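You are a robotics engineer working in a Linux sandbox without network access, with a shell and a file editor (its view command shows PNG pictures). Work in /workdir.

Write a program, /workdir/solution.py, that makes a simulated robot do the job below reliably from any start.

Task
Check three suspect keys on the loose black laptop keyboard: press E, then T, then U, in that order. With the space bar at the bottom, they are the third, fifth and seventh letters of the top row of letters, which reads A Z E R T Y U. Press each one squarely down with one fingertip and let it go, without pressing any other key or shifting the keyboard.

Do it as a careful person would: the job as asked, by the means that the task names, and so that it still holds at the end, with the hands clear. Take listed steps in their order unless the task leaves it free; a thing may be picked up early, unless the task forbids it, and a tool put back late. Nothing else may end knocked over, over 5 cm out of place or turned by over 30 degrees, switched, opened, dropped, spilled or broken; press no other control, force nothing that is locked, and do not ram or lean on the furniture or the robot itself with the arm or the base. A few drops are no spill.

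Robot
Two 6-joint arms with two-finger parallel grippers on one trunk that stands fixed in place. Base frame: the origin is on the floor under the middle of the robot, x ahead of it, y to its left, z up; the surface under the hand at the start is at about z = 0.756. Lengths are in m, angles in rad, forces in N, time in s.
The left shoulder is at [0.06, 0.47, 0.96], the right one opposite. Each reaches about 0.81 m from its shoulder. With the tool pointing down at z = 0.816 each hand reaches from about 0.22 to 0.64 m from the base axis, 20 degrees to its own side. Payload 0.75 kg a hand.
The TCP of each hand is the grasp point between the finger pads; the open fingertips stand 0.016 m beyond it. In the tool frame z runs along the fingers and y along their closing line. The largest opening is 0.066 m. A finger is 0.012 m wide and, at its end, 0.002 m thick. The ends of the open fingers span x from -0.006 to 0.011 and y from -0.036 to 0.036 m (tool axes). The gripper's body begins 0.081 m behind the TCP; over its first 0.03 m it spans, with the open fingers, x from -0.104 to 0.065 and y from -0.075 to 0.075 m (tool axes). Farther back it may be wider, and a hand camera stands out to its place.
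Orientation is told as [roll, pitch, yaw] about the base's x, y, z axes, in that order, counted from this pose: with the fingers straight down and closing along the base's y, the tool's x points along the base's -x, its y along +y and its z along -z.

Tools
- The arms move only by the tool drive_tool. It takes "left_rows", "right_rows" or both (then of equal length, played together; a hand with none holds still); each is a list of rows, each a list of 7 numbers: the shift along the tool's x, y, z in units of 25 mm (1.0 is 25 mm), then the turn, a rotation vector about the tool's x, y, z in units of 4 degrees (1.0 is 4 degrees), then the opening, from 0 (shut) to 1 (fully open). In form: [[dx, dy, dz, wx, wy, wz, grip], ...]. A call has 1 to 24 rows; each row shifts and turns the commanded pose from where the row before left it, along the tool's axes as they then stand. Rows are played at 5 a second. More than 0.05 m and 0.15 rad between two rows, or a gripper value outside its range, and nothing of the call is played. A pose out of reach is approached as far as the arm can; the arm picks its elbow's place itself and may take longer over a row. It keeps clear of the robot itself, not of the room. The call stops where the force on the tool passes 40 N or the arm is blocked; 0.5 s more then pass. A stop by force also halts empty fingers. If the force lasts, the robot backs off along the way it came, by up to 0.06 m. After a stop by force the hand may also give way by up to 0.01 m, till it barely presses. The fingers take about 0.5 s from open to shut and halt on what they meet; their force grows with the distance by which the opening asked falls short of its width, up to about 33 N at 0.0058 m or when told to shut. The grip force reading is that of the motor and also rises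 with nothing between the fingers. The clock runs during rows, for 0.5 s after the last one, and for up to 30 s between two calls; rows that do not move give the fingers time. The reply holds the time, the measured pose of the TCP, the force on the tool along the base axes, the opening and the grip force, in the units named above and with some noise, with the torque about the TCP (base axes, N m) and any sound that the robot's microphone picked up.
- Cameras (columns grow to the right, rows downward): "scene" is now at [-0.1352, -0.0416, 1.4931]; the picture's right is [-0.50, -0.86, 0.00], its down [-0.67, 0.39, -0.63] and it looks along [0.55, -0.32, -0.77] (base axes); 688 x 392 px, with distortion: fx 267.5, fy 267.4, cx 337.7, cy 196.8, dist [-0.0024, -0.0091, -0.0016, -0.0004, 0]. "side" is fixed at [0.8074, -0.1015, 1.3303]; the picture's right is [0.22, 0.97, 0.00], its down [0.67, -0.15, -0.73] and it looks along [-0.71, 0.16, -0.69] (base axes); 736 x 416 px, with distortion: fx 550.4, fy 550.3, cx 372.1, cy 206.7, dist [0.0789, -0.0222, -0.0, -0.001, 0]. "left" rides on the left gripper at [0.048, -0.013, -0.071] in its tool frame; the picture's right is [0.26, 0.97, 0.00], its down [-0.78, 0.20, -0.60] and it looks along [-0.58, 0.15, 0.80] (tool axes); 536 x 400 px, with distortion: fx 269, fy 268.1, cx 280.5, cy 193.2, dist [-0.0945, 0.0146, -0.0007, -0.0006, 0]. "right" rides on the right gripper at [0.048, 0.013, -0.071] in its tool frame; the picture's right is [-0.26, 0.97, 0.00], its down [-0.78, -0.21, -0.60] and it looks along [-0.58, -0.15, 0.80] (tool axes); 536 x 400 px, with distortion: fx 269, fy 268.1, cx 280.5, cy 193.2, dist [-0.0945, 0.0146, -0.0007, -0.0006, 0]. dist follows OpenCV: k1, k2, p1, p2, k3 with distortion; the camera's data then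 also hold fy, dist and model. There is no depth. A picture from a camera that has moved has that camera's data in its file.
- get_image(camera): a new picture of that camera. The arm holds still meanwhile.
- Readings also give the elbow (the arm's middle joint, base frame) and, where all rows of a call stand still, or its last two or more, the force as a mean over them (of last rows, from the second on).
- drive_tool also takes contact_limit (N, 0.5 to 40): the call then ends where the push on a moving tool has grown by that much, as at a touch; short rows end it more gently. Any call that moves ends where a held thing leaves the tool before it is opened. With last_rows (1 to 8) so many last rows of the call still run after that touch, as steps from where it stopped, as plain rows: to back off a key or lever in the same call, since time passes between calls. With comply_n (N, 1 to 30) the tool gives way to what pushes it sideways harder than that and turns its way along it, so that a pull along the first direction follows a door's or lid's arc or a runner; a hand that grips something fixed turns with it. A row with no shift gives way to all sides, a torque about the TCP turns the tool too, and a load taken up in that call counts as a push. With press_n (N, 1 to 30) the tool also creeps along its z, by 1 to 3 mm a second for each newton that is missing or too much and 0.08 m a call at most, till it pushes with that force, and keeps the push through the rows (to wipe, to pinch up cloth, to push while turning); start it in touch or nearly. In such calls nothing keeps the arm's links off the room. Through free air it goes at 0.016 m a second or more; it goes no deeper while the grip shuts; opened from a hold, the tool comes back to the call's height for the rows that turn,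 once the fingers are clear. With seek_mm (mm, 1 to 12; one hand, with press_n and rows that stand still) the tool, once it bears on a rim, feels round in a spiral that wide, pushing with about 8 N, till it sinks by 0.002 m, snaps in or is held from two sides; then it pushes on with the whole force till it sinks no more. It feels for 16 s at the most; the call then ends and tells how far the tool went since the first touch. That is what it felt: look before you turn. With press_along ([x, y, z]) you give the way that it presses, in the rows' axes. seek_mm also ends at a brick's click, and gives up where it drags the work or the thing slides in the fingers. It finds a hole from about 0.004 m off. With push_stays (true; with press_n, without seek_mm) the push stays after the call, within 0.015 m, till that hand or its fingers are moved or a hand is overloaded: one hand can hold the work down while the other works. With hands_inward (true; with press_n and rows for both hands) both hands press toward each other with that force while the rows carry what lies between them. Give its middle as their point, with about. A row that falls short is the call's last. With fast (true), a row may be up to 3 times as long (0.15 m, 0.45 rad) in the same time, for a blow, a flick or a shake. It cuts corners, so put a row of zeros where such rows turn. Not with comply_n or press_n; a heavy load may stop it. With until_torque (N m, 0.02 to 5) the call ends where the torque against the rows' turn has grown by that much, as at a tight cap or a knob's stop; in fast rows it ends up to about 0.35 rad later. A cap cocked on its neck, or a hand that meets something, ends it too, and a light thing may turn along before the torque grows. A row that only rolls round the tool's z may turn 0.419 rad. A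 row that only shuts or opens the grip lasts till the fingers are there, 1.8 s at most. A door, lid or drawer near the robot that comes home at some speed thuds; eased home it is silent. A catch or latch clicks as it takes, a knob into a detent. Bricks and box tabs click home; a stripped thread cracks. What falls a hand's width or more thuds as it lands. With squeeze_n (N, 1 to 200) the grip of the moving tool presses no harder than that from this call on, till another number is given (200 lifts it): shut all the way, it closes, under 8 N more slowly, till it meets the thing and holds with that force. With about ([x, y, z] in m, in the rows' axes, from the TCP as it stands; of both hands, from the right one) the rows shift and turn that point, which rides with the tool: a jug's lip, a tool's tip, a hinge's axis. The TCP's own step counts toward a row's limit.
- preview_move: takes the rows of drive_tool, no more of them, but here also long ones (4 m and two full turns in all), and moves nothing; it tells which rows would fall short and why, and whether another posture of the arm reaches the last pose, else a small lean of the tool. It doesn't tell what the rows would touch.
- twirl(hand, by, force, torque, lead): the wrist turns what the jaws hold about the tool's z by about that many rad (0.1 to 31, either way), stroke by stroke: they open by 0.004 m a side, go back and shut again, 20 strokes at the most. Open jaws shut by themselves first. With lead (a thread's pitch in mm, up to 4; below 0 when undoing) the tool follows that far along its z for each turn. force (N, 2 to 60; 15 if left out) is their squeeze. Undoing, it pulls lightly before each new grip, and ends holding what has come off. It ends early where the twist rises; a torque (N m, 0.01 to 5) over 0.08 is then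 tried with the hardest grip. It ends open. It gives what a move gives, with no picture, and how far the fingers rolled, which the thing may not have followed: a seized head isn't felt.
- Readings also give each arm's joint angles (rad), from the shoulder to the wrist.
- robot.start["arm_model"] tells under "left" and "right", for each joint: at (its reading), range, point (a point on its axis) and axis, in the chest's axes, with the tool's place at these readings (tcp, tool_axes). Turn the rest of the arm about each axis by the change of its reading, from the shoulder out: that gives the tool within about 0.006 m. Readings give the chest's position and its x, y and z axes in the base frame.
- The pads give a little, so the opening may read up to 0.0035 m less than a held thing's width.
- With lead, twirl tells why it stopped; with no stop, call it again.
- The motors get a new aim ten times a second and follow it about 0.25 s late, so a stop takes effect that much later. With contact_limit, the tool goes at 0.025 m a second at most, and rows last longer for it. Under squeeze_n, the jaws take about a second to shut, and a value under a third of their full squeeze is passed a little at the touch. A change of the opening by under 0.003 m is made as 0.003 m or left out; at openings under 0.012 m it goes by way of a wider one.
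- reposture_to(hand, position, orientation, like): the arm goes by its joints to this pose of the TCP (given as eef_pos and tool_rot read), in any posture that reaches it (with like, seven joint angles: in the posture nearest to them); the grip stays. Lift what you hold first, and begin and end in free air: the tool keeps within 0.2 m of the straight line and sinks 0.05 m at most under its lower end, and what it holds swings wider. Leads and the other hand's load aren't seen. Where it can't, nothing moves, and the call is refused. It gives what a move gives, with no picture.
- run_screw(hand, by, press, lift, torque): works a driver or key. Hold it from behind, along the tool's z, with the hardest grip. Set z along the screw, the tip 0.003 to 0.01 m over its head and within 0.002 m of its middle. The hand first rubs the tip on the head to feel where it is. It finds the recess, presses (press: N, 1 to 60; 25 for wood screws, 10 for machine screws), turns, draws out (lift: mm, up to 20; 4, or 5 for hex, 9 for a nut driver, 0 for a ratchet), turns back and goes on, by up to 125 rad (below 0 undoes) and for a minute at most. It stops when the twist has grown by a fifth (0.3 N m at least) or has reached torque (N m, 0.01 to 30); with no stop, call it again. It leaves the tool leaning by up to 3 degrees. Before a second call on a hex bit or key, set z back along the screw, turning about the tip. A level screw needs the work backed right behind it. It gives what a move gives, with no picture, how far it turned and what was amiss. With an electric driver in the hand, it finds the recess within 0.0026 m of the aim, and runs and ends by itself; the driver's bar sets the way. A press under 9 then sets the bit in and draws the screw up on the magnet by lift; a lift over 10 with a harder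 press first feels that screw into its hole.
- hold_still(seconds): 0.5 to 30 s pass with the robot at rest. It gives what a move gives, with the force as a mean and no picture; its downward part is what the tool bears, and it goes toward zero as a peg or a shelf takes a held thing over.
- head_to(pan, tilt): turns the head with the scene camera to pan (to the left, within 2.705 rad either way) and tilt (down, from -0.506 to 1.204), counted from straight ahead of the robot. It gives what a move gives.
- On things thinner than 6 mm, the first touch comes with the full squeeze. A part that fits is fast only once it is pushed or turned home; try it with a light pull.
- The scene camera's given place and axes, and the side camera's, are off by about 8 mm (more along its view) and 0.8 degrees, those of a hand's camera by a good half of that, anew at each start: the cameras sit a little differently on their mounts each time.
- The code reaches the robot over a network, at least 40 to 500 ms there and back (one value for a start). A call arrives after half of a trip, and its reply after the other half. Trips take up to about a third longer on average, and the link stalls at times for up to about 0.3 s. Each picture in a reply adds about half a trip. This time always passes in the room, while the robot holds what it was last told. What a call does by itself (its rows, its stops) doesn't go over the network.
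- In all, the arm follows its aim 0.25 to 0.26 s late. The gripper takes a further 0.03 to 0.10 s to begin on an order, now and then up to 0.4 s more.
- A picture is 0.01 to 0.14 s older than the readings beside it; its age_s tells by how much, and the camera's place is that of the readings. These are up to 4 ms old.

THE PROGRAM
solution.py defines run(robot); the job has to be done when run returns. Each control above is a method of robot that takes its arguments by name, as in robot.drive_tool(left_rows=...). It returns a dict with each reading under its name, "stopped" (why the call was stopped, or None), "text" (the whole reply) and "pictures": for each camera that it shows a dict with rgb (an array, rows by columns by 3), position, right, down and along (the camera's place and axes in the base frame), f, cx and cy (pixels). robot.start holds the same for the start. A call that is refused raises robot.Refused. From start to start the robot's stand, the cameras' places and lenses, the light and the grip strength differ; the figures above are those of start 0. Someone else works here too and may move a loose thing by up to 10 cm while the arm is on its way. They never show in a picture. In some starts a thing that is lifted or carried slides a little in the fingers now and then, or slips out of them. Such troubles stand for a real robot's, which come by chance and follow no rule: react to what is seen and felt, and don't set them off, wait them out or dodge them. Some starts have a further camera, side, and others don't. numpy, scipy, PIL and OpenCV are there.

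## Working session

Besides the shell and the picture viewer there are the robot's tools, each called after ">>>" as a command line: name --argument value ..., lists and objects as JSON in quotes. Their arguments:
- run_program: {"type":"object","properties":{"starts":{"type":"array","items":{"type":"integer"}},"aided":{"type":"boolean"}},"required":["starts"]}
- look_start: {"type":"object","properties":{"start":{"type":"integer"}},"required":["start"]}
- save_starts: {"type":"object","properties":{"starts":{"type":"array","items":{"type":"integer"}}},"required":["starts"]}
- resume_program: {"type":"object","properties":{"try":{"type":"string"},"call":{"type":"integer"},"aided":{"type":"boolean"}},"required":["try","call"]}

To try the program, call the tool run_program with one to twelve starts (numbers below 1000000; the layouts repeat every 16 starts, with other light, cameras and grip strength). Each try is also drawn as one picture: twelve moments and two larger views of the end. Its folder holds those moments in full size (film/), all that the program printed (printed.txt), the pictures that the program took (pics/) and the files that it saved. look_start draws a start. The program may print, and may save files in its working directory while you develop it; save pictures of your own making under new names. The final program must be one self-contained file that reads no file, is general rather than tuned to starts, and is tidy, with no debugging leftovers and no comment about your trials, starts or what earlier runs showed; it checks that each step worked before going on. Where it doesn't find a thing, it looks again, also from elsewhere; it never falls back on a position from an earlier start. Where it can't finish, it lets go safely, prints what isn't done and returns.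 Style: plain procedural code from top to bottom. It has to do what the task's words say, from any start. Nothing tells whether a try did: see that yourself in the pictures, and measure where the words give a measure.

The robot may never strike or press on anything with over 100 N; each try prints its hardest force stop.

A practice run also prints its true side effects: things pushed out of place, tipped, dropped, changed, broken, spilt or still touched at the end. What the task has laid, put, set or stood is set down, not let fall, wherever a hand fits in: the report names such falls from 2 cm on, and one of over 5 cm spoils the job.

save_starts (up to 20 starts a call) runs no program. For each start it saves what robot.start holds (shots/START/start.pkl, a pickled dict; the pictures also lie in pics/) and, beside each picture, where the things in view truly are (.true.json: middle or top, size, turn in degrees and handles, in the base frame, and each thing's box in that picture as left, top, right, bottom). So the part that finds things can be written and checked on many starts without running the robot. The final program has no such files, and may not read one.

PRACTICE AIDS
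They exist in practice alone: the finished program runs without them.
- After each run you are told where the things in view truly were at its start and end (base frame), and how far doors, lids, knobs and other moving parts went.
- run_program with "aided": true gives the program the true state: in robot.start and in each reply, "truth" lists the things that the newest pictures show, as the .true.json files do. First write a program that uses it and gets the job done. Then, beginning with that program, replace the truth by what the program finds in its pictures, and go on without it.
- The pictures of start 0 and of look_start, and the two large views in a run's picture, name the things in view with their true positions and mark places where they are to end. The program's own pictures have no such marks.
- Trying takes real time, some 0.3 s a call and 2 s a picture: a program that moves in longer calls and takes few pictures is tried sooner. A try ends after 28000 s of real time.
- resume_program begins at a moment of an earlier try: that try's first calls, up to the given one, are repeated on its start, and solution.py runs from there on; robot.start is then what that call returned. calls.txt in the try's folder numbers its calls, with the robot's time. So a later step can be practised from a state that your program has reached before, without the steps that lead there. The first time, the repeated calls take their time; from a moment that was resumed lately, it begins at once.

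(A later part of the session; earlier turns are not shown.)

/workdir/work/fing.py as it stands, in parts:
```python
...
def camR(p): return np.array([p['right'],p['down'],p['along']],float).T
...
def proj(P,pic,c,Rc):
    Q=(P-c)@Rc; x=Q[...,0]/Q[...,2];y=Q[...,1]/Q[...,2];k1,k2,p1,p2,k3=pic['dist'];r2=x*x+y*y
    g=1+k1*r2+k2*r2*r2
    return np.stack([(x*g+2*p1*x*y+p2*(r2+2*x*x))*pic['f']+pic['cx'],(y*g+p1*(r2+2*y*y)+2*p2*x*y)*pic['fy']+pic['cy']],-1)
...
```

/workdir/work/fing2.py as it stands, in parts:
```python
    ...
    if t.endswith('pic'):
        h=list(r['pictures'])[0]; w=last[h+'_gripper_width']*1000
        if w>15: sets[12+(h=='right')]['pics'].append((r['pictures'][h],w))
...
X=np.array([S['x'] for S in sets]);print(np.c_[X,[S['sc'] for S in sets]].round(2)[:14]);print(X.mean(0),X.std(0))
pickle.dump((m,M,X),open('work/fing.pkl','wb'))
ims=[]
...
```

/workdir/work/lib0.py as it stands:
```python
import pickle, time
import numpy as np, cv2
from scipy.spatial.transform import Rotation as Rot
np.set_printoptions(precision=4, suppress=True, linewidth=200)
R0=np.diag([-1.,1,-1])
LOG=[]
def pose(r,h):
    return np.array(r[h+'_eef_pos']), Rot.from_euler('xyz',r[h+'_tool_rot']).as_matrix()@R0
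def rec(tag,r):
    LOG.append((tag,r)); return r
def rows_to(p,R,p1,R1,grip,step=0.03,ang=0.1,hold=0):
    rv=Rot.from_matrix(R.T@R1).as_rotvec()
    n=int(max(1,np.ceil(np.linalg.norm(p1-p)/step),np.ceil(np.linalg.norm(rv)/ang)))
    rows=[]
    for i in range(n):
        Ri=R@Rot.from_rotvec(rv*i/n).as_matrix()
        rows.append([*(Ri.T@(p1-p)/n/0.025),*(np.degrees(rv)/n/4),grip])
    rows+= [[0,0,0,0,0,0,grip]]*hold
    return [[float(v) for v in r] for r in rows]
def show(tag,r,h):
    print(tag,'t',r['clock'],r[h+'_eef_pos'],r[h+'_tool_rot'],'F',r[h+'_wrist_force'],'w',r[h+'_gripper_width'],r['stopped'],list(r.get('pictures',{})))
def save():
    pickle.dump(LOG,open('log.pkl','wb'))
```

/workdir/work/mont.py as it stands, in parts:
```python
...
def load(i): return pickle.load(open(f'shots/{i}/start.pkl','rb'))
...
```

View /workdir/work/c.png

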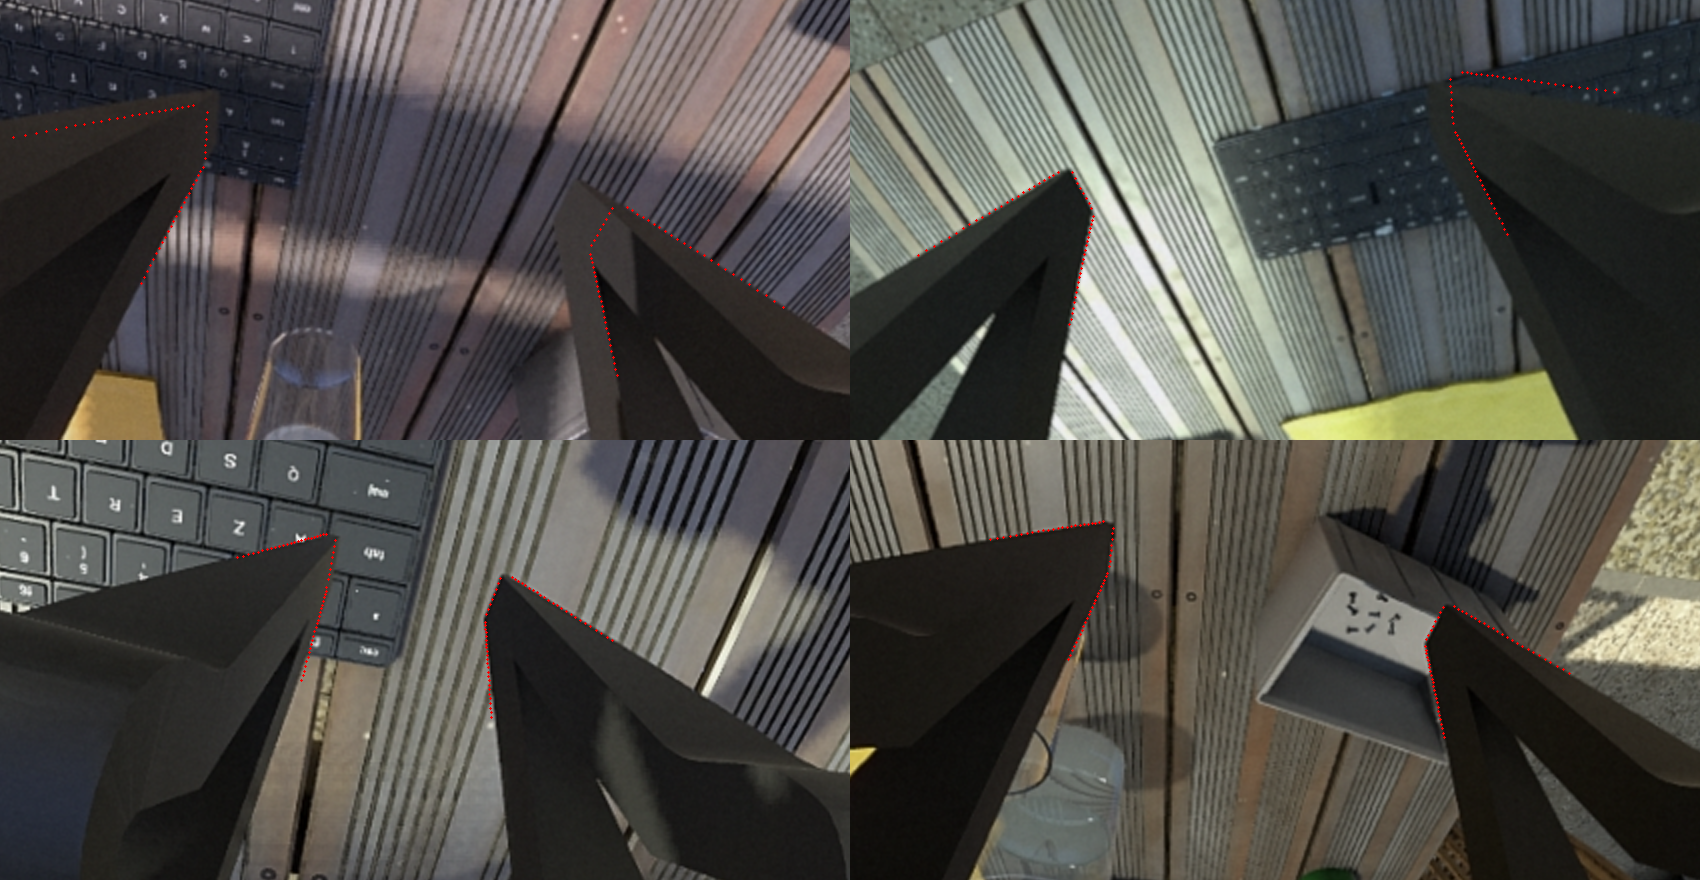

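```bash
cd /workdir; cat work/lib0.py > solution.py; cat >> solution.py <<'E'
def run(robot):
    st=rec('start',robot.start)
    T={t['name']:np.array(t['centre']) for t in st['truth']}
    cmd={h:pose(st,h) for h in ('left','right')}
    def go(h,p,R,grip,tag,hold=1,**k):
        rows=rows_to(*cmd[h],np.array(p),R,grip,hold=hold)
        for i in range(0,len(rows),24):
            r=robot.drive_tool(**{h+'_rows':rows[i:i+24]},**k)
        cmd[h]=(np.array(p),R); r['cmd']=(h,*cmd[h]); rec(tag,r); return r
    def pic(h,tag):
        return rec(tag,robot.get_image(camera=h))
    def ori(yaw,pitch=0,roll=0):
        return Rot.from_euler('z',yaw,degrees=True).as_matrix()@Rot.from_euler('xy',[roll,pitch],degrees=True).as_matrix()@R0
    go('right',[0.35,-0.25,1.0],ori(0),1,'away')
    for h,s in (('left',1),('right',-1)):
        for p,R in (([0.46,0.12*s,0.98],ori(20*s,-15,0)),([0.42,0.26*s,0.95],ori(-20*s,0,0)),([0.43,0.03*s,0.90],ori(40*s,0,-12*s))):
            for g in (1,0.6,0.3):
                go(h,p,R,g,'grip',hold=4); pic(h,'grippic')
        go(h,[0.35,0.28*s,1.0],ori(0),1,'away')
    save()
E
```

```text
(no output)
```

>>> run_program --starts '[1,3,4,9,10,12]' --aided true

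```text
start 1: the program ran to its end; ended at 50 s after 39 calls; force stops 0; side effects: none; picture: runs/004_start1/film.png
truly, at the start (base frame, m): e key middle [0.476, 0.086, 0.774], slid to -0.0 (shut 0.0, open 0.002); t key middle [0.473, 0.049, 0.774], slid to -0.0 (shut 0.0, open 0.002); u key middle [0.469, 0.012, 0.774], slid to -0.0 (shut 0.0, open 0.002); bottom row first key middle [0.426, 0.154, 0.774], slid to -0.0 (shut 0.0, open 0.002); lower row first key middle [0.445, 0.152, 0.774], slid to -0.0 (shut 0.0, open 0.002); home row first key middle [0.463, 0.146, 0.774], slid to -0.0 (shut 0.0, open 0.002); upper row first key middle [0.482, 0.146, 0.774], slid to -0.0 (shut 0.0, open 0.002); bottom row second key middle [0.424, 0.134, 0.774], slid to -0.0 (shut 0.0, open 0.002); number row first key middle [0.501, 0.149, 0.774], slid to -0.0 (shut 0.0, open 0.002); lower row second key middle [0.443, 0.131, 0.774], slid to -0.0 (shut 0.0, open 0.002); escape key middle [0.516, 0.147, 0.774], slid to -0.0 (shut 0.0, open 0.002); q key middle [0.461, 0.12, 0.774], slid to -0.0 (shut 0.0, open 0.002); number row second key middle [0.5, 0.13, 0.774], slid to -0.0 (shut 0.0, open 0.002); a key middle [0.48, 0.123, 0.774], slid to -0.0 (shut 0.0, open 0.002); bottom row third key middle [0.422, 0.115, 0.774], slid to -0.0 (shut 0.0, open 0.002); w key middle [0.441, 0.113, 0.774], slid to -0.0 (shut 0.0, open 0.002)
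truly, at the end (base frame, m): e key middle [0.476, 0.086, 0.774], slid to -0.0 (shut 0.0, open 0.002); t key middle [0.473, 0.049, 0.774], slid to -0.0 (shut 0.0, open 0.002); u key middle [0.469, 0.012, 0.774], slid to -0.0 (shut 0.0, open 0.002); lower row seventeenth key middle [0.403, -0.177, 0.774], slid to -0.0 (shut 0.0, open 0.002); bottom row thirteenth key middle [0.396, -0.158, 0.774], slid to -0.0 (shut 0.0, open 0.002); upper row eighteenth key middle [0.441, -0.181, 0.774], slid to -0.0 (shut 0.0, open 0.002); lower row sixteenth key middle [0.415, -0.16, 0.774], slid to -0.0 (shut 0.0, open 0.002); home row sixteenth key middle [0.433, -0.161, 0.774], slid to -0.0 (shut 0.0, open 0.002); bottom row first key middle [0.426, 0.154, 0.774], slid to -0.0 (shut 0.0, open 0.002); lower row fifteenth key middle [0.416, -0.141, 0.774], slid to -0.0 (shut 0.0, open 0.002); number row eighteenth key middle [0.469, -0.184, 0.774], slid to -0.0 (shut 0.0, open 0.002); upper row seventeenth key middle [0.452, -0.163, 0.774], slid to -0.0 (shut 0.0, open 0.002); bottom row twelfth key middle [0.398, -0.13, 0.774], slid to -0.0 (shut 0.0, open 0.002); lower row first key middle [0.445, 0.152, 0.774], slid to -0.0 (shut 0.0, open 0.002); home row fifteenth key middle [0.435, -0.143, 0.774], slid to -0.0 (shut 0.0, open 0.002); bottom row second key middle [0.424, 0.134, 0.774], slid to -0.0 (shut 0.0, open 0.002)
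truly, parts that move: e key slides from 0 (shut) to 2 (open) mm: -0 at the start, -0 to -0 on the way, -0 at the end; t key slides from 0 (shut) to 2 (open) mm: -0 at the start, -0 to -0 on the way, -0 at the end; u key slides from 0 (shut) to 2 (open) mm: -0 at the start, -0 to -0 on the way, -0 at the end; bottom row first key slides from 0 (shut) to 2 (open) mm: -0 at the start, -0 to -0 on the way, -0 at the end; lower row first key slides from 0 (shut) to 2 (open) mm: -0 at the start, -0 to -0 on the way, -0 at the end; home row first key slides from 0 (shut) to 2 (open) mm: -0 at the start, -0 to -0 on the way, -0 at the end; upper row first key slides from 0 (shut) to 2 (open) mm: -0 at the start, -0 to -0 on the way, -0 at the end; bottom row second key slides from 0 (shut) to 2 (open) mm: -0 at the start, -0 to -0 on the way, -0 at the end

start 3: the program ran to its end; ended at 51 s after 39 calls; force stops 0; side effects: none; picture: runs/004_start3/film.png
truly, at the start (base frame, m): e key middle [0.449, 0.131, 0.772], slid to -0.0 (shut 0.0, open 0.002); t key middle [0.453, 0.095, 0.772], slid to -0.0 (shut 0.0, open 0.002); u key middle [0.457, 0.058, 0.772], slid to -0.0 (shut 0.0, open 0.002); bottom row tenth key middle [0.412, -0.05, 0.772], slid to -0.0 (shut 0.0, open 0.002); bottom row eleventh key middle [0.414, -0.068, 0.772], slid to -0.0 (shut 0.0, open 0.002); bottom row ninth key middle [0.41, -0.032, 0.772], slid to -0.0 (shut 0.0, open 0.002); bottom row twelfth key middle [0.417, -0.096, 0.772], slid to -0.0 (shut 0.0, open 0.002); bottom row eighth key middle [0.408, -0.013, 0.772], slid to -0.0 (shut 0.0, open 0.002); bottom row seventh key middle [0.406, 0.005, 0.772], slid to -0.0 (shut 0.0, open 0.002); bottom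 row thirteenth key middle [0.42, -0.124, 0.772], slid to -0.0 (shut 0.0, open 0.002); lower row thirteenth key middle [0.431, -0.05, 0.772], slid to -0.0 (shut 0.0, open 0.002); number row first key middle [0.46, 0.198, 0.772], slid to -0.0 (shut 0.0, open 0.002); escape key middle [0.475, 0.2, 0.772], slid to -0.0 (shut 0.0, open 0.002); lower row fourteenth key middle [0.434, -0.085, 0.772], slid to -0.0 (shut 0.0, open 0.002); drinking glass middle [0.611, 0.258, 0.822], turned 96.0 degrees; lower row twelfth key middle [0.427, -0.016, 0.772], slid to -0.0 (shut 0.0, open 0.002)
truly, at the end (base frame, m): e key middle [0.449, 0.131, 0.772], slid to -0.0 (shut 0.0, open 0.002); t key middle [0.453, 0.095, 0.772], slid to -0.0 (shut 0.0, open 0.002); u key middle [0.457, 0.058, 0.772], slid to -0.0 (shut 0.0, open 0.002); bottom row first key middle [0.385, 0.188, 0.772], slid to -0.0 (shut 0.0, open 0.002); lower row first key middle [0.404, 0.189, 0.772], slid to -0.0 (shut 0.0, open 0.002); home row first key middle [0.424, 0.187, 0.772], slid to -0.0 (shut 0.0, open 0.002); bottom row second key middle [0.388, 0.168, 0.772], slid to -0.0 (shut 0.0, open 0.002); lower row second key middle [0.407, 0.169, 0.772], slid to -0.0 (shut 0.0, open 0.002); upper row first key middle [0.442, 0.191, 0.772], slid to -0.0 (shut 0.0, open 0.002); bottom row third key middle [0.39, 0.149, 0.772], slid to -0.0 (shut 0.0, open 0.002); number row first key middle [0.46, 0.198, 0.772], slid to -0.0 (shut 0.0, open 0.002); q key middle [0.426, 0.162, 0.772], slid to -0.0 (shut 0.0, open 0.002); w key middle [0.409, 0.15, 0.772], slid to -0.0 (shut 0.0, open 0.002); a key middle [0.445, 0.168, 0.772], slid to -0.0 (shut 0.0, open 0.002); escape key middle [0.475, 0.2, 0.772], slid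 to -0.0 (shut 0.0, open 0.002); number row second key middle [0.462, 0.18, 0.772], slid to -0.0 (shut 0.0, open 0.002)
truly, parts that move: e key slides from 0 (shut) to 2 (open) mm: -0 at the start, -0 to -0 on the way, -0 at the end; t key slides from 0 (shut) to 2 (open) mm: -0 at the start, -0 to -0 on the way, -0 at the end; u key slides from 0 (shut) to 2 (open) mm: -0 at the start, -0 to -0 on the way, -0 at the end; bottom row tenth key slides from 0 (shut) to 2 (open) mm: -0 at the start, -0 to -0 on the way, -0 at the end; bottom row eleventh key slides from 0 (shut) to 2 (open) mm: -0 at the start, -0 to -0 on the way, -0 at the end; bottom row ninth key slides from 0 (shut) to 2 (open) mm: -0 at the start, -0 to -0 on the way, -0 at the end; bottom row twelfth key slides from 0 (shut) to 2 (open) mm: -0 at the start, -0 to -0 on the way, -0 at the end; bottom row eighth key slides from 0 (shut) to 2 (open) mm: -0 at the start, -0 to -0 on the way, -0 at the end

start 4: the program ran to its end; ended at 50 s after 39 calls; force stops 0; side effects: none; picture: runs/004_start4/film.png
truly, at the start (base frame, m): e key middle [0.468, 0.098, 0.764], slid to -0.0 (shut 0.0, open 0.002); t key middle [0.47, 0.061, 0.764], slid to -0.0 (shut 0.0, open 0.002); u key middle [0.471, 0.024, 0.764], slid to -0.0 (shut 0.0, open 0.002); bottom row tenth key middle [0.42, -0.081, 0.764], slid to -0.0 (shut 0.0, open 0.002); bottom row eleventh key middle [0.421, -0.099, 0.764], slid to -0.0 (shut 0.0, open 0.002); bottom row ninth key middle [0.419, -0.062, 0.764], slid to -0.0 (shut 0.0, open 0.002); bottom row eighth key middle [0.418, -0.043, 0.764], slid to -0.0 (shut 0.0, open 0.002); bottom row twelfth key middle [0.422, -0.127, 0.764], slid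 to -0.0 (shut 0.0, open 0.002); bottom row seventh key middle [0.417, -0.025, 0.764], slid to -0.0 (shut 0.0, open 0.002); lower row thirteenth key middle [0.439, -0.082, 0.764], slid to -0.0 (shut 0.0, open 0.002); lower row twelfth key middle [0.437, -0.047, 0.764], slid to -0.0 (shut 0.0, open 0.002); lower row fourteenth key middle [0.44, -0.117, 0.764], slid to -0.0 (shut 0.0, open 0.002); bottom row thirteenth key middle [0.423, -0.155, 0.764], slid to -0.0 (shut 0.0, open 0.002); bottom row sixth key middle [0.416, -0.006, 0.764], slid to -0.0 (shut 0.0, open 0.002); bottom row first key middle [0.408, 0.158, 0.764], slid to -0.0 (shut 0.0, open 0.002); lower row eleventh key middle [0.436, -0.029, 0.764], slid to -0.0 (shut 0.0, open 0.002)
truly, at the end (base frame, m): e key middle [0.468, 0.098, 0.764], slid to -0.0 (shut 0.0, open 0.002); t key middle [0.47, 0.061, 0.764], slid to -0.0 (shut 0.0, open 0.002); u key middle [0.471, 0.024, 0.764], slid to -0.0 (shut 0.0, open 0.002); lower row seventeenth key middle [0.434, -0.173, 0.764], slid to -0.0 (shut 0.0, open 0.002); bottom row first key middle [0.408, 0.158, 0.764], slid to -0.0 (shut 0.0, open 0.002); bottom row thirteenth key middle [0.423, -0.155, 0.764], slid to -0.0 (shut 0.0, open 0.002); lower row first key middle [0.427, 0.159, 0.764], slid to -0.0 (shut 0.0, open 0.002); lower row sixteenth key middle [0.442, -0.154, 0.764], slid to -0.0 (shut 0.0, open 0.002); bottom row second key middle [0.409, 0.138, 0.764], slid to -0.0 (shut 0.0, open 0.002); home row first key middle [0.446, 0.155, 0.764], slid to -0.0 (shut 0.0, open 0.002); upper row eighteenth key middle [0.471, -0.171, 0.764], slid to -0.0 (shut 0.0, open 0.002); lower row second key middle [0.428, 0.138, 0.764], slid to -0.0 (shut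 0.0, open 0.002); bottom row twelfth key middle [0.422, -0.127, 0.764], slid to -0.0 (shut 0.0, open 0.002); home row sixteenth key middle [0.461, -0.153, 0.764], slid to -0.0 (shut 0.0, open 0.002); lower row fifteenth key middle [0.441, -0.135, 0.764], slid to -0.0 (shut 0.0, open 0.002); upper row first key middle [0.465, 0.158, 0.764], slid to -0.0 (shut 0.0, open 0.002)
truly, parts that move: e key slides from 0 (shut) to 2 (open) mm: -0 at the start, -0 to -0 on the way, -0 at the end; t key slides from 0 (shut) to 2 (open) mm: -0 at the start, -0 to -0 on the way, -0 at the end; u key slides from 0 (shut) to 2 (open) mm: -0 at the start, -0 to -0 on the way, -0 at the end; bottom row tenth key slides from 0 (shut) to 2 (open) mm: -0 at the start, -0 to -0 on the way, -0 at the end; bottom row eleventh key slides from 0 (shut) to 2 (open) mm: -0 at the start, -0 to -0 on the way, -0 at the end; bottom row ninth key slides from 0 (shut) to 2 (open) mm: -0 at the start, -0 to -0 on the way, -0 at the end; bottom row eighth key slides from 0 (shut) to 2 (open) mm: -0 at the start, -0 to -0 on the way, -0 at the end; bottom row twelfth key slides from 0 (shut) to 2 (open) mm: -0 at the start, -0 to -0 on the way, -0 at the end

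start 9: the program ran to its end; ended at 49 s after 39 calls; force stops 0; side effects: none; picture: runs/004_start9/film.png
truly, at the start (base frame, m): e key middle [0.469, 0.102, 0.759], slid to -0.0 (shut 0.0, open 0.002); t key middle [0.469, 0.065, 0.759], slid to -0.0 (shut 0.0, open 0.002); u key middle [0.47, 0.028, 0.759], slid to -0.0 (shut 0.0, open 0.002); bottom row eleventh key middle [0.415, -0.094, 0.759], slid to -0.0 (shut 0.0, open 0.002); bottom row tenth key middle [0.415, -0.075, 0.759], slid to -0.0 (shut 0.0, open 0.002); bottom row twelfth key middle [0.415, -0.121, 0.759], slid to -0.0 (shut 0.0, open 0.002); lower row fourteenth key middle [0.434, -0.112, 0.759], slid to -0.0 (shut 0.0, open 0.002); lower row thirteenth key middle [0.434, -0.077, 0.759], slid to -0.0 (shut 0.0, open 0.002); bottom row ninth key middle [0.414, -0.057, 0.759], slid to -0.0 (shut 0.0, open 0.002); lower row fifteenth key middle [0.435, -0.13, 0.759], slid to -0.0 (shut 0.0, open 0.002); home row fourteenth key middle [0.453, -0.112, 0.759], slid to -0.0 (shut 0.0, open 0.002); bottom row thirteenth key middle [0.416, -0.149, 0.759], slid to -0.0 (shut 0.0, open 0.002); home row thirteenth key middle [0.452, -0.07, 0.759], slid to -0.0 (shut 0.0, open 0.002); enter key middle [0.462, -0.091, 0.759], slid to -0.0 (shut 0.0, open 0.002); home row fifteenth key middle [0.453, -0.13, 0.759], slid to -0.0 (shut 0.0, open 0.002); bottom row eighth key middle [0.414, -0.038, 0.759], slid to -0.0 (shut 0.0, open 0.002)
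truly, at the end (base frame, m): e key middle [0.469, 0.102, 0.759], slid to -0.0 (shut 0.0, open 0.002); t key middle [0.469, 0.065, 0.759], slid to -0.0 (shut 0.0, open 0.002); u key middle [0.47, 0.028, 0.759], slid to -0.0 (shut 0.0, open 0.002); bottom row first key middle [0.411, 0.164, 0.759], slid to -0.0 (shut 0.0, open 0.002); lower row seventeenth key middle [0.426, -0.168, 0.759], slid to -0.0 (shut 0.0, open 0.002); lower row first key middle [0.43, 0.164, 0.759], slid to -0.0 (shut 0.0, open 0.002); bottom row second key middle [0.411, 0.144, 0.759], slid to -0.0 (shut 0.0, open 0.002); bottom row thirteenth key middle [0.416, -0.149, 0.759], slid to -0.0 (shut 0.0, open 0.002); home row first key middle [0.449, 0.16, 0.759], slid to -0.0 (shut 0.0, open 0.002); lower row second key middle [0.43, 0.143, 0.759], slid to -0.0 (shut 0.0, open 0.002); lower row sixteenth key middle [0.435, -0.149, 0.759], slid to -0.0 (shut 0.0, open 0.002); upper row eighteenth key middle [0.463, -0.167, 0.759], slid to -0.0 (shut 0.0, open 0.002); bottom row third key middle [0.412, 0.125, 0.759], slid to -0.0 (shut 0.0, open 0.002); upper row first key middle [0.468, 0.162, 0.759], slid to -0.0 (shut 0.0, open 0.002); home row sixteenth key middle [0.454, -0.149, 0.759], slid to -0.0 (shut 0.0, open 0.002); w key middle [0.431, 0.125, 0.759], slid to -0.0 (shut 0.0, open 0.002)
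truly, parts that move: e key slides from 0 (shut) to 2 (open) mm: -0 at the start, -0 to -0 on the way, -0 at the end; t key slides from 0 (shut) to 2 (open) mm: -0 at the start, -0 to -0 on the way, -0 at the end; u key slides from 0 (shut) to 2 (open) mm: -0 at the start, -0 to -0 on the way, -0 at the end; bottom row eleventh key slides from 0 (shut) to 2 (open) mm: -0 at the start, -0 to -0 on the way, -0 at the end; bottom row tenth key slides from 0 (shut) to 2 (open) mm: -0 at the start, -0 to -0 on the way, -0 at the end; bottom row twelfth key slides from 0 (shut) to 2 (open) mm: -0 at the start, -0 to -0 on the way, -0 at the end; lower row fourteenth key slides from 0 (shut) to 2 (open) mm: -0 at the start, -0 to -0 on the way, -0 at the end; lower row thirteenth key slides from 0 (shut) to 2 (open) mm: -0 at the start, -0 to -0 on the way, -0 at the end

start 10: the program ran to its end; ended at 52 s after 39 calls; force stops 0; side effects: none; picture: runs/004_start10/film.png
truly, at the start (base frame, m): e key middle [0.468, 0.007, 0.757], slid to -0.0 (shut 0.0, open 0.002); t key middle [0.465, -0.03, 0.757], slid to -0.0 (shut 0.0, open 0.002); u key middle [0.462, -0.067, 0.757], slid to -0.0 (shut 0.0, open 0.002); bottom row eleventh key middle [0.396, -0.183, 0.757], slid to -0.0 (shut 0.0, open 0.002); bottom row twelfth key middle [0.393, -0.211, 0.757], slid to -0.0 (shut 0.0, open 0.002); bottom row tenth key middle [0.397, -0.164, 0.757], slid to -0.0 (shut 0.0, open 0.002); lower row fourteenth key middle [0.413, -0.203, 0.757], slid to -0.0 (shut 0.0, open 0.002); bottom row thirteenth key middle [0.391, -0.238, 0.757], slid to -0.0 (shut 0.0, open 0.002); lower row fifteenth key middle [0.412, -0.221, 0.757], slid to -0.0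 (shut 0.0, open 0.002); lower row thirteenth key middle [0.416, -0.168, 0.757], slid to -0.0 (shut 0.0, open 0.002); bottom row ninth key middle [0.399, -0.146, 0.757], slid to -0.0 (shut 0.0, open 0.002); lower row sixteenth key middle [0.41, -0.24, 0.757], slid to -0.0 (shut 0.0, open 0.002); home row fourteenth key middle [0.432, -0.204, 0.757], slid to -0.0 (shut 0.0, open 0.002); home row fifteenth key middle [0.43, -0.223, 0.757], slid to -0.0 (shut 0.0, open 0.002); bottom row eighth key middle [0.4, -0.127, 0.757], slid to -0.0 (shut 0.0, open 0.002); home row thirteenth key middle [0.435, -0.163, 0.757], slid to -0.0 (shut 0.0, open 0.002)
truly, at the end (base frame, m): e key middle [0.468, 0.007, 0.757], slid to -0.0 (shut 0.0, open 0.002); t key middle [0.465, -0.03, 0.757], slid to -0.0 (shut 0.0, open 0.002); u key middle [0.462, -0.067, 0.757], slid to -0.0 (shut 0.0, open 0.002); lower row seventeenth key middle [0.399, -0.258, 0.757], slid to -0.0 (shut 0.0, open 0.002); bottom row thirteenth key middle [0.391, -0.238, 0.757], slid to -0.0 (shut 0.0, open 0.002); lower row sixteenth key middle [0.41, -0.24, 0.757], slid to -0.0 (shut 0.0, open 0.002); bottom row twelfth key middle [0.393, -0.211, 0.757], slid to -0.0 (shut 0.0, open 0.002); lower row fifteenth key middle [0.412, -0.221, 0.757], slid to -0.0 (shut 0.0, open 0.002); home row sixteenth key middle [0.429, -0.241, 0.757], slid to -0.0 (shut 0.0, open 0.002); upper row eighteenth key middle [0.437, -0.261, 0.757], slid to -0.0 (shut 0.0, open 0.002); home row fifteenth key middle [0.43, -0.223, 0.757], slid to -0.0 (shut 0.0, open 0.002); lower row fourteenth key middle [0.413, -0.203, 0.757], slid to -0.0 (shut 0.0, open 0.002); upper row seventeenth key middle [0.448, -0.243, 0.757], slid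 to -0.0 (shut 0.0, open 0.002); bottom row eleventh key middle [0.396, -0.183, 0.757], slid to -0.0 (shut 0.0, open 0.002); home row fourteenth key middle [0.432, -0.204, 0.757], slid to -0.0 (shut 0.0, open 0.002); upper row sixteenth key middle [0.449, -0.224, 0.757], slid to -0.0 (shut 0.0, open 0.002)
truly, parts that move: e key slides from 0 (shut) to 2 (open) mm: -0 at the start, -0 to -0 on the way, -0 at the end; t key slides from 0 (shut) to 2 (open) mm: -0 at the start, -0 to -0 on the way, -0 at the end; u key slides from 0 (shut) to 2 (open) mm: -0 at the start, -0 to -0 on the way, -0 at the end; bottom row eleventh key slides from 0 (shut) to 2 (open) mm: -0 at the start, -0 to -0 on the way, -0 at the end; bottom row twelfth key slides from 0 (shut) to 2 (open) mm: -0 at the start, -0 to -0 on the way, -0 at the end; bottom row tenth key slides from 0 (shut) to 2 (open) mm: -0 at the start, -0 to -0 on the way, -0 at the end; lower row fourteenth key slides from 0 (shut) to 2 (open) mm: -0 at the start, -0 to -0 on the way, -0 at the end; bottom row thirteenth key slides from 0 (shut) to 2 (open) mm: -0 at the start, -0 to -0 on the way, -0 at the end

start 12: the program ran to its end; ended at 55 s after 39 calls; force stops 0; side effects: none; picture: runs/004_start12/film.png
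truly, at the start (base frame, m): e key middle [0.49, 0.033, 0.77], slid to -0.0 (shut 0.0, open 0.002); t key middle [0.49, -0.004, 0.77], slid to -0.0 (shut 0.0, open 0.002); u key middle [0.491, -0.041, 0.77], slid to -0.0 (shut 0.0, open 0.002); bottom row eleventh key middle [0.436, -0.162, 0.77], slid to -0.0 (shut 0.0, open 0.002); bottom row twelfth key middle [0.436, -0.19, 0.77], slid to -0.0 (shut 0.0, open 0.002); bottom row tenth key middle [0.436, -0.144, 0.77], slid to -0.0 (shut 0.0, open 0.002); bottom row ninth key middle [0.435, -0.125, 0.77], slid to -0.0 (shut 0.0, open 0.002); bottom row thirteenth key middle [0.437, -0.218, 0.77], slid to -0.0 (shut 0.0, open 0.002); lower row fourteenth key middle [0.455, -0.181, 0.77], slid to -0.0 (shut 0.0, open 0.002); lower row thirteenth key middle [0.455, -0.146, 0.77], slid to -0.0 (shut 0.0, open 0.002); lower row fifteenth key middle [0.455, -0.199, 0.77], slid to -0.0 (shut 0.0, open 0.002); bottom row eighth key middle [0.435, -0.107, 0.77], slid to -0.0 (shut 0.0, open 0.002); lower row sixteenth key middle [0.456, -0.218, 0.77], slid to -0.0 (shut 0.0, open 0.002); lower row seventeenth key middle [0.446, -0.237, 0.77], slid to -0.0 (shut 0.0, open 0.002); home row fourteenth key middle [0.474, -0.18, 0.77], slid to -0.0 (shut 0.0, open 0.002); lower row twelfth key middle [0.454, -0.111, 0.77], slid to -0.0 (shut 0.0, open 0.002)
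truly, at the end (base frame, m): e key middle [0.49, 0.033, 0.77], slid to -0.0 (shut 0.0, open 0.002); t key middle [0.49, -0.004, 0.77], slid to -0.0 (shut 0.0, open 0.002); u key middle [0.491, -0.041, 0.77], slid to -0.0 (shut 0.0, open 0.002); lower row seventeenth key middle [0.446, -0.237, 0.77], slid to -0.0 (shut 0.0, open 0.002); bottom row thirteenth key middle [0.437, -0.218, 0.77], slid to -0.0 (shut 0.0, open 0.002); lower row sixteenth key middle [0.456, -0.218, 0.77], slid to -0.0 (shut 0.0, open 0.002); bottom row twelfth key middle [0.436, -0.19, 0.77], slid to -0.0 (shut 0.0, open 0.002); lower row fifteenth key middle [0.455, -0.199, 0.77], slid to -0.0 (shut 0.0, open 0.002); home row sixteenth key middle [0.474, -0.218, 0.77], slid to -0.0 (shut 0.0, open 0.002); upper row eighteenth key middle [0.484, -0.236, 0.77], slid to -0.0 (shut 0.0, open 0.002); lower row fourteenth key middle [0.455, -0.181, 0.77], slid to -0.0 (shut 0.0, open 0.002); bottom row eleventh key middle [0.436, -0.162, 0.77], slid to -0.0 (shut 0.0, open 0.002); home row fifteenth key middle [0.474, -0.199, 0.77], slid to -0.0 (shut 0.0, open 0.002); upper row seventeenth key middle [0.493, -0.217, 0.77], slid to -0.0 (shut 0.0, open 0.002); home row fourteenth key middle [0.474, -0.18, 0.77], slid to -0.0 (shut 0.0, open 0.002); bottom row tenth key middle [0.436, -0.144, 0.77], slid to -0.0 (shut 0.0, open 0.002)
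truly, parts that move: e key slides from 0 (shut) to 2 (open) mm: -0 at the start, -0 to -0 on the way, -0 at the end; t key slides from 0 (shut) to 2 (open) mm: -0 at the start, -0 to -0 on the way, -0 at the end; u key slides from 0 (shut) to 2 (open) mm: -0 at the start, -0 to -0 on the way, -0 at the end; bottom row eleventh key slides from 0 (shut) to 2 (open) mm: -0 at the start, -0 to -0 on the way, -0 at the end; bottom row twelfth key slides from 0 (shut) to 2 (open) mm: -0 at the start, -0 to -0 on the way, -0 at the end; bottom row tenth key slides from 0 (shut) to 2 (open) mm: -0 at the start, -0 to -0 on the way, -0 at the end; bottom row ninth key slides from 0 (shut) to 2 (open) mm: -0 at the start, -0 to -0 on the way, -0 at the end; bottom row thirteenth key slides from 0 (shut) to 2 (open) mm: -0 at the start, -0 to -0 on the way, -0 at the end
```

```bash
cd /workdir; cat > work/fing3.py <<'E'
import sys; sys.path.insert(0,'work')
from fing import *
from scipy.sparse import lil_matrix
_,M,_=pickle.load(open('work/fing.pkl','rb'))
sets=[]
for i in (1,3,4,9,10,12):
    L=pickle.load(open(f'runs/004_start{i}/log.pkl','rb'));D={h:dict(h=h,i=i,pics=[]) for h in M}
    for t,r in L:
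        if t.endswith('pic'):
            h=list(r['pictures'])[0]; D[h]['pics'].append((r['pictures'][h],last[h+'_gripper_width']*1000))
        else: last=r
    sets+=D.values()
print([w for p,w in sets[0]['pics']])
def pts(m):
    """points on one finger (y counted outward from the nominal inner face)"""
    xa,xb,t,k1,k2,k3,y0,k4=m
    a=np.linspace(1.5,30,24)[:,None];b=np.linspace(1.5,25,24)[:,None];c=np.linspace(.12,.88,8)[:,None]
    P=np.vstack([[xa,y0+t,16]+a[::-1]*[k2,k3,-1],[xa,y0,16]+c*[xb-xa,0,0],[xb,y0,16]+b*[k1,k4,-1]])
    D=np.vstack([np.tile([-k2,-k3,1],(24,1)),np.tile([-1,0,0],(8,1)),np.tile([k1,k4,-1],(24,1))])
    return P,D
def both(m,w):
    P,D=pts(m);return np.vstack([(P+[0,w/2,0])*[1,s,1] for s in (-1,1)]),np.vstack([D*[1,s,1] for s in (-1,1)]),np.repeat([-1,1],len(P))
def samples(m,w,pic,c,Rc):
    P,D,s=both(m,w);q=proj(P,pic,c,Rc);d=proj(P+D*.1,pic,c,Rc)-q;d/=np.linalg.norm(d,axis=1)[:,None]
    return q,-s[:,None]*np.c_[d[:,1],-d[:,0]]
def grey(p): return cv2.GaussianBlur(np.log(p['rgb'].astype(np.float32).mean(2)+15),(0,0),0.7)
def samp(g,P): return map_coordinates(g,[P[...,1],P[...,0]],order=1,mode='nearest')
def camof(S,x): c,Rc=M[S['h']];return c+x[:3],Rc@Rot.from_rotvec(np.radians(x[3:])).as_matrix()
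m=np.array([7.4,-2.85,1.5,-.166,.249,.281,0.4,0.])
for S in sets:
    S['g']=[grey(p) for p,w in S['pics']]
    G=np.stack(np.meshgrid(np.arange(-10,10.1,.7),np.arange(-9,9.1,.7),np.arange(-10,10.1,1.4),indexing='ij'),-1).reshape(-1,3)
    c,Rc=M[S['h']];sc=0
    for (pic,w),g in zip(S['pics'],S['g']):
        if w<60: continue
        _,N=samples(m,w,pic,c,Rc);q=proj(both(m,w)[0][None]-G[:,None],pic,c,Rc)
        sc=sc+np.clip(samp(g,q+2*N)-samp(g,q-2*N),-.4,.4).mean(1)/3
    S['x']=np.r_[G[sc.argmax()],0,0,0];S['sc']=sc.max()
n=len(m)
for it in range(6):
    obs=[];rng=[5,4,3,2,2,2][it];ts=np.arange(-rng,rng+.01,.2)
    for S in sets:
        o=[]
        for (pic,w),g in zip(S['pics'],S['g']):
            P,N=samples(m,w,pic,*camof(S,S['x']))
            q=P[:,None]+ts[None,:,None]*N[:,None];gl=np.exp(g)
            e=samp(gl,q+.7*N[:,None])-samp(gl,q-.7*N[:,None]);k=e.argmax(1)
            ok=(e.max(1)>8)&(k>0)&(k<len(ts)-1)
            if w<30:
                ok[24:56]&=S['h']=='right'; ok[56+24:]&=S['h']=='left'
            o.append((q[np.arange(len(k)),k],N,ok/2.))
        obs.append(o)
    def res1(m,xs,S,o):
        cam=camof(S,xs)
        return np.concatenate([((proj(both(m,w)[0],pic,*cam)-Q)*N).sum(1)*ok for (pic,w),(Q,N,ok) in zip(S['pics'],o)]+[xs[:3]/10,xs[3:]/0.5])
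    res=lambda x:np.concatenate([res1(x[:n],x[n+6*j:n+6+6*j],S,o) for j,(S,o) in enumerate(zip(sets,obs))])
    x0=np.r_[m,np.concatenate([S['x'] for S in sets])];nr=len(res(x0))//len(sets)
    sp=np.zeros((nr*len(sets),len(x0)),bool);sp[:,:n]=1
    for j in range(len(sets)): sp[j*nr:(j+1)*nr,n+6*j:n+6+6*j]=1
    from scipy.optimize._numdiff import approx_derivative,group_columns
    grp=group_columns(sp)
    r=least_squares(res,x0,jac=lambda x:approx_derivative(res,x,method='2-point',sparsity=(sp,grp)).toarray(),loss='soft_l1',f_scale=.2,max_nfev=20)
    m=r.x[:n]
    for j,S in enumerate(sets): S['x']=r.x[n+6*j:n+6+6*j]
    print(m,2*np.median(abs(r.fun[r.fun!=0])),flush=True)
X=np.array([S['x'] for S in sets]);print(np.c_[X,[S['sc'] for S in sets]].round(2));print(X.mean(0),X.std(0))
F=r.fun.reshape(len(sets),-1)[:,:-6].reshape(len(sets),3,3,112)*2;F[F==0]=np.nan
for hh in (0,1):
  for k in range(3): print(hh,k,np.nanmedian(F[hh::2,:,k].reshape(-1,14,8),axis=(0,2)).round(2))
pickle.dump((m,M,X),open('work/fing3.pkl','wb'))
E
time python3 work/fing3.py 2>&1 | grep -v -i warn
```

```text
[66.10000000000001, 40.0, 20.0, 65.8, 40.0, 20.0, 65.5, 39.4, 19.400000000000002]
[ 8.6688 -1.2009  2.0638 -0.3191  0.2154  0.3868 -0.1105  0.0795] 0.17982148742699233
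[ 8.6743 -1.1952  2.1014 -0.3546  0.203   0.4269 -0.1203  0.0983] 0.18023037058863178
[ 8.6736 -1.2099  2.0532 -0.3552  0.2009  0.4332 -0.1106  0.0986] 0.18560682525635033
[ 8.6675 -1.2195  2.0187 -0.3539  0.2002  0.4348 -0.0998  0.0977] 0.1879602905237422
[ 8.6711 -1.2162  2.0062 -0.3544  0.1998  0.4357 -0.1021  0.0978] 0.1973149448452577
[ 8.6661 -1.2248  2.0047 -0.354   0.1999  0.4354 -0.0985  0.0976] 0.1979956962199685
  for k in range(3): print(hh,k,np.nanmedian(F[hh::2,:,k].reshape(-1,14,8),axis=(0,2)).round(2))
[[-1.3   0.15  3.18  0.46  0.25  0.35  0.36]
 [ 2.46 -0.98 -1.73 -0.06 -0.03 -0.11  0.38]
 [-2.19  1.82  1.23 -0.61 -0.43  0.25  0.35]
 [-2.3  -0.83  0.75 -0.14 -0.1  -0.14  0.39]
 [ 0.53  0.11  4.32  0.21 -0.19  0.01  0.34]
 [ 0.26 -0.66  3.75  0.06 -0.11  0.41  0.37]
 [ 0.28  0.88 -1.69  0.06 -0.06 -0.3   0.26]
 [ 5.53  0.39 -0.18 -0.08 -0.06 -0.5   0.32]
 [ 1.33 -0.56 -4.4  -0.1   0.05 -0.15  0.36]
 [-2.34 -1.27  1.01 -0.17 -0.53  0.17  0.34]
 [ 3.2  -2.43  1.62  0.11  0.08  0.39  0.26]
 [-3.2   1.08 -0.99 -0.02 -0.06  0.16  0.35]]
[ 0.1896 -0.1917  0.573  -0.0237 -0.1003  0.0454] [2.519  1.1145 2.4303 0.2437 0.2026 0.2784]
0 0 [ 0.   -0.   -0.2   0.    0.    0.   -0.01 -0.01 -0.   -0.    0.01  0.    0.    0.  ]
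0 1 [ 0.01 -0.   -0.   -0.01 -0.   -0.   -0.   -0.    0.    0.    0.   -0.   -0.   -0.  ]
0 2 [ 0.    0.    0.     nan   nan   nan   nan  0.01  0.01  0.2  -0.01 -0.   -0.    0.01]
1 0 [-0.01 -0.   -0.   -0.    0.    0.    0.   -0.    0.   -0.    0.01  0.    0.   -0.01]
1 1 [-0.   -0.    0.   -0.01 -0.   -0.    0.   -0.   -0.   -0.   -0.   -0.    0.    0.  ]
1 2 [ 0.19  0.2   0.2  -0.01 -0.   -0.    0.2  -0.01 -0.    0.     nan   nan   nan   nan]
real	0m16.764s
user	0m24.049s
sys	0m0.379s
```

```bash
cd /workdir
cat > work/ortho.py <<'E'
import sys; sys.path.insert(0,'work')
from fing import *
from scipy.spatial import cKDTree
KEYS,PK=pickle.load(open('work/keys.pkl','rb'))
def rect(pic,c,R,box,res):
    u,v=np.meshgrid(np.arange(box[0],box[1],1/res),np.arange(box[2],box[3],1/res))
    P=np.stack([u,v,0*u],-1);q=proj(P,pic,c,R).astype(np.float32)
    Q=(P-c)@R;ok=(Q[...,2]>1)&(np.hypot(Q[...,0],Q[...,1])<1.6*Q[...,2]);H,W=pic['rgb'].shape[:2]
    ok&=(q[...,0]>0)&(q[...,0]<W-1)&(q[...,1]>0)&(q[...,1]<H-1)
    g=cv2.remap(pic['rgb'].astype(np.float32).mean(2),q[...,0],q[...,1],cv2.INTER_CUBIC,borderMode=cv2.BORDER_REPLICATE)
    return g,ok,q
def blobs(pic,c,R,box):
    g,ok,q=rect(pic,c,R,box,2)
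    s=cv2.GaussianBlur(g,(0,0),2.6);bg=cv2.medianBlur(np.clip(g,0,255).astype(np.uint8),21).astype(np.float32)
    k=np.zeros((23,23),np.uint8);cv2.circle(k,(11,11),10,1,1)
    ring=cv2.dilate(s,k)
    y,x=np.nonzero((s==cv2.dilate(s,np.ones((7,7))))&(s-bg>0.12*bg+2)&(ring-bg<0.5*(s-bg))&cv2.erode(ok.astype(np.uint8),np.ones((11,11))).astype(bool))
    out=[]
    for a,b in zip(x,y):
        if 8<=a<g.shape[1]-8 and 8<=b<g.shape[0]-8:
            w=np.maximum(g[b-7:b+8,a-7:a+8]-bg[b,a]-0.25*(s[b,a]-bg[b,a]),0);yy,xx=np.mgrid[-7:8,-7:8];w=w*(xx*xx+yy*yy<56)
            out.append([a+(w*xx).sum()/w.sum(),b+(w*yy).sum()/w.sum()])
    return np.array(out)/2+[box[0],box[2]]
def pnp(pic,X,px,c,R):
    f=lambda x:(proj(np.c_[X,np.zeros(len(X))],pic,c+x[:3],R@Rot.from_rotvec(x[3:]/100).as_matrix())-px).ravel()
    r=least_squares(f,np.zeros(6),loss='cauchy',f_scale=1);x=r.x
    return c+x[:3],R@Rot.from_rotvec(x[3:]/100).as_matrix(),np.hypot(*r.fun.reshape(-1,2).T)
if __name__=='__main__':
    L=pickle.load(open('runs/003_start6/log.pkl','rb'))
    p=PK[6];Rk=Rot.from_euler('z',p[2]).as_matrix();ok_=np.array([p[0],p[1],756.])
    T=np.array([v for n,v in KEYS.items() if len(n)==5 or any(n.startswith(a) for a in ('home row fo','home row fif','home row six','lower row fo','lower row fif','lower row six','upper row fif','upper row s','lower row second','upper row tw','upper row th'))])
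    box=(-85,290,-80,50);stack=[];W=[];poses=[]
    for t,r in L:
        if not t.endswith('pic'): last=r;continue
        h=list(r['pictures'])[0];pic=r['pictures'][h]
        if last[h+'_gripper_width']<0.06: continue
        c0=Rk.T@(np.array(pic['position'])*1000-ok_);R0_=Rk.T@camR(pic)
        B=blobs(pic,c0,R0_,box);px=proj(np.c_[B,0*B[:,0]],pic,c0,R0_);tree=cKDTree(px)
        rng=np.random.default_rng(0);best=(-1,)
        for k in range(6000):
            c=c0+rng.normal(0,4,3);R=R0_@Rot.from_rotvec(rng.normal(0,.035,3)).as_matrix()
            d,i=tree.query(proj(np.c_[T,0*T[:,0]],pic,c,R));sc=np.exp(-d*d/50).sum()
            if sc>best[0]: best=(sc,c,R)
        _,c,R=best
        for th in (10,7,5,4):
            d,i=tree.query(proj(np.c_[T,0*T[:,0]],pic,c,R));m=d<th
            if m.sum()>=6: c,R,e=pnp(pic,T[m],px[i[m]],c,R)
        print(h,len(B),m.sum(),np.median(e).round(2),c.round(1),(c-c0).round(1),np.degrees(Rot.from_matrix(R@R0_.T).as_rotvec()).round(1))
        if m.sum()<10: continue
        poses.append((pic,c,R))
        g,ok,q=rect(pic,c,R,box,4);ok&=q[...,1]<115
        stack.append(np.where(ok,g,np.nan))
    o=np.nan_to_num(np.nanmedian(stack,0))[::-1].clip(0,255).astype(np.uint8)
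    o=cv2.cvtColor(o,cv2.COLOR_GRAY2BGR)
    for v in KEYS.values(): cv2.circle(o,(int(round((v[0]-box[0])*4)),int(round(o.shape[0]-1-(v[1]-box[2])*4))),1,(0,0,255),-1)
    cv2.imwrite('work/c.png',o);pickle.dump(poses,open('work/poses6.pkl','wb'))
E
time python3 work/ortho.py 2>&1 | grep -v -i warn
```

```text
  o=np.nan_to_num(np.nanmedian(stack,0))[::-1].clip(0,255).astype(np.uint8)
left 22 12 0.64 [-73.9 -53.5 132.7] [ 5.5 -0.1  6.2] [-1.   0.4  2.3]
left 12 4 0.64 [-76.1 -20.3 124.7] [0.7 4.1 0.2] [-2.1 -2.2  1.4]
left 29 19 0.72 [-36.5 -57.2 126.9] [ 4.6 -2.1  2.6] [-0.1 -0.4  2.3]
left 20 7 0.5 [-31.4 -29.3 129.5] [ 6.3 -2.6  2.8] [0.3 0.4 2. ]
left 39 25 0.79 [  4.  -58.7 127.5] [ 4.6 -2.2  2.7] [-0.2 -0.5  2.1]
left 28 12 0.82 [  6.  -21.4 128.9] [2.7 7.  3.7] [-4.3 -1.1  2. ]
left 19 12 0.66 [-66.4 -22.1 132.8] [4.5 1.1 2.5] [-0.5  0.1  1.9]
left 36 22 0.65 [-50.2 -33.5 168.6] [ 5.1 -0.4  3.3] [-0.3  0.3  2. ]
right 32 17 0.57 [207.8 -64.5 121.5] [ 3.3  5.8 -7.3] [-0.5 -0.8  0. ]
right 22 10 0.48 [210.7 -43.5 116.9] [ 3.   1.7 -9.1] [ 1.4 -0.7  0.1]
right 33 19 0.64 [172.1 -65.2 117.7] [ 4.2  5.  -8.3] [-0.1 -0.4  0.1]
right 31 14 0.6 [170.8 -38.2 117.4] [ 3.   4.  -8.7] [ 0.5 -0.8 -0. ]
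right 41 23 0.71 [131.8 -63.9 115.2] [ 3.7  4.4 -8.6] [ 0.4 -0.6  0. ]
right 36 16 0.88 [131.7 -35.4 116.2] [ 4.1  3.4 -8.4] [ 0.6 -0.4  0.1]
right 46 26 0.79 [ 91.2 -59.3 115.3] [ 3.7  4.4 -9. ] [ 0.3 -0.7 -0. ]
right 36 13 0.81 [ 92.4 -32.4 114.8] [ 4.3  3.6 -8.4] [ 0.7 -0.4  0.1]
right 46 26 0.86 [ 52.1 -60.2 114.8] [ 3.7  3.  -9.4] [ 1.1 -0.7 -0.1]
right 35 14 0.91 [ 50.7 -26.4 116. ] [ 2.   7.4 -8.4] [-1.3 -1.4 -0.3]
right 46 26 0.63 [124.5 -46.3 158.9] [  4.1  -0.2 -10.1] [ 1.3 -0.7 -0. ]
right 65 33 0.41 [ 86.6 -60.2 231.2] [  4.1   1.6 -10. ] [ 0.5 -0.8 -0.2]
real	0m9.838s
user	0m9.425s
sys	0m0.570s
```

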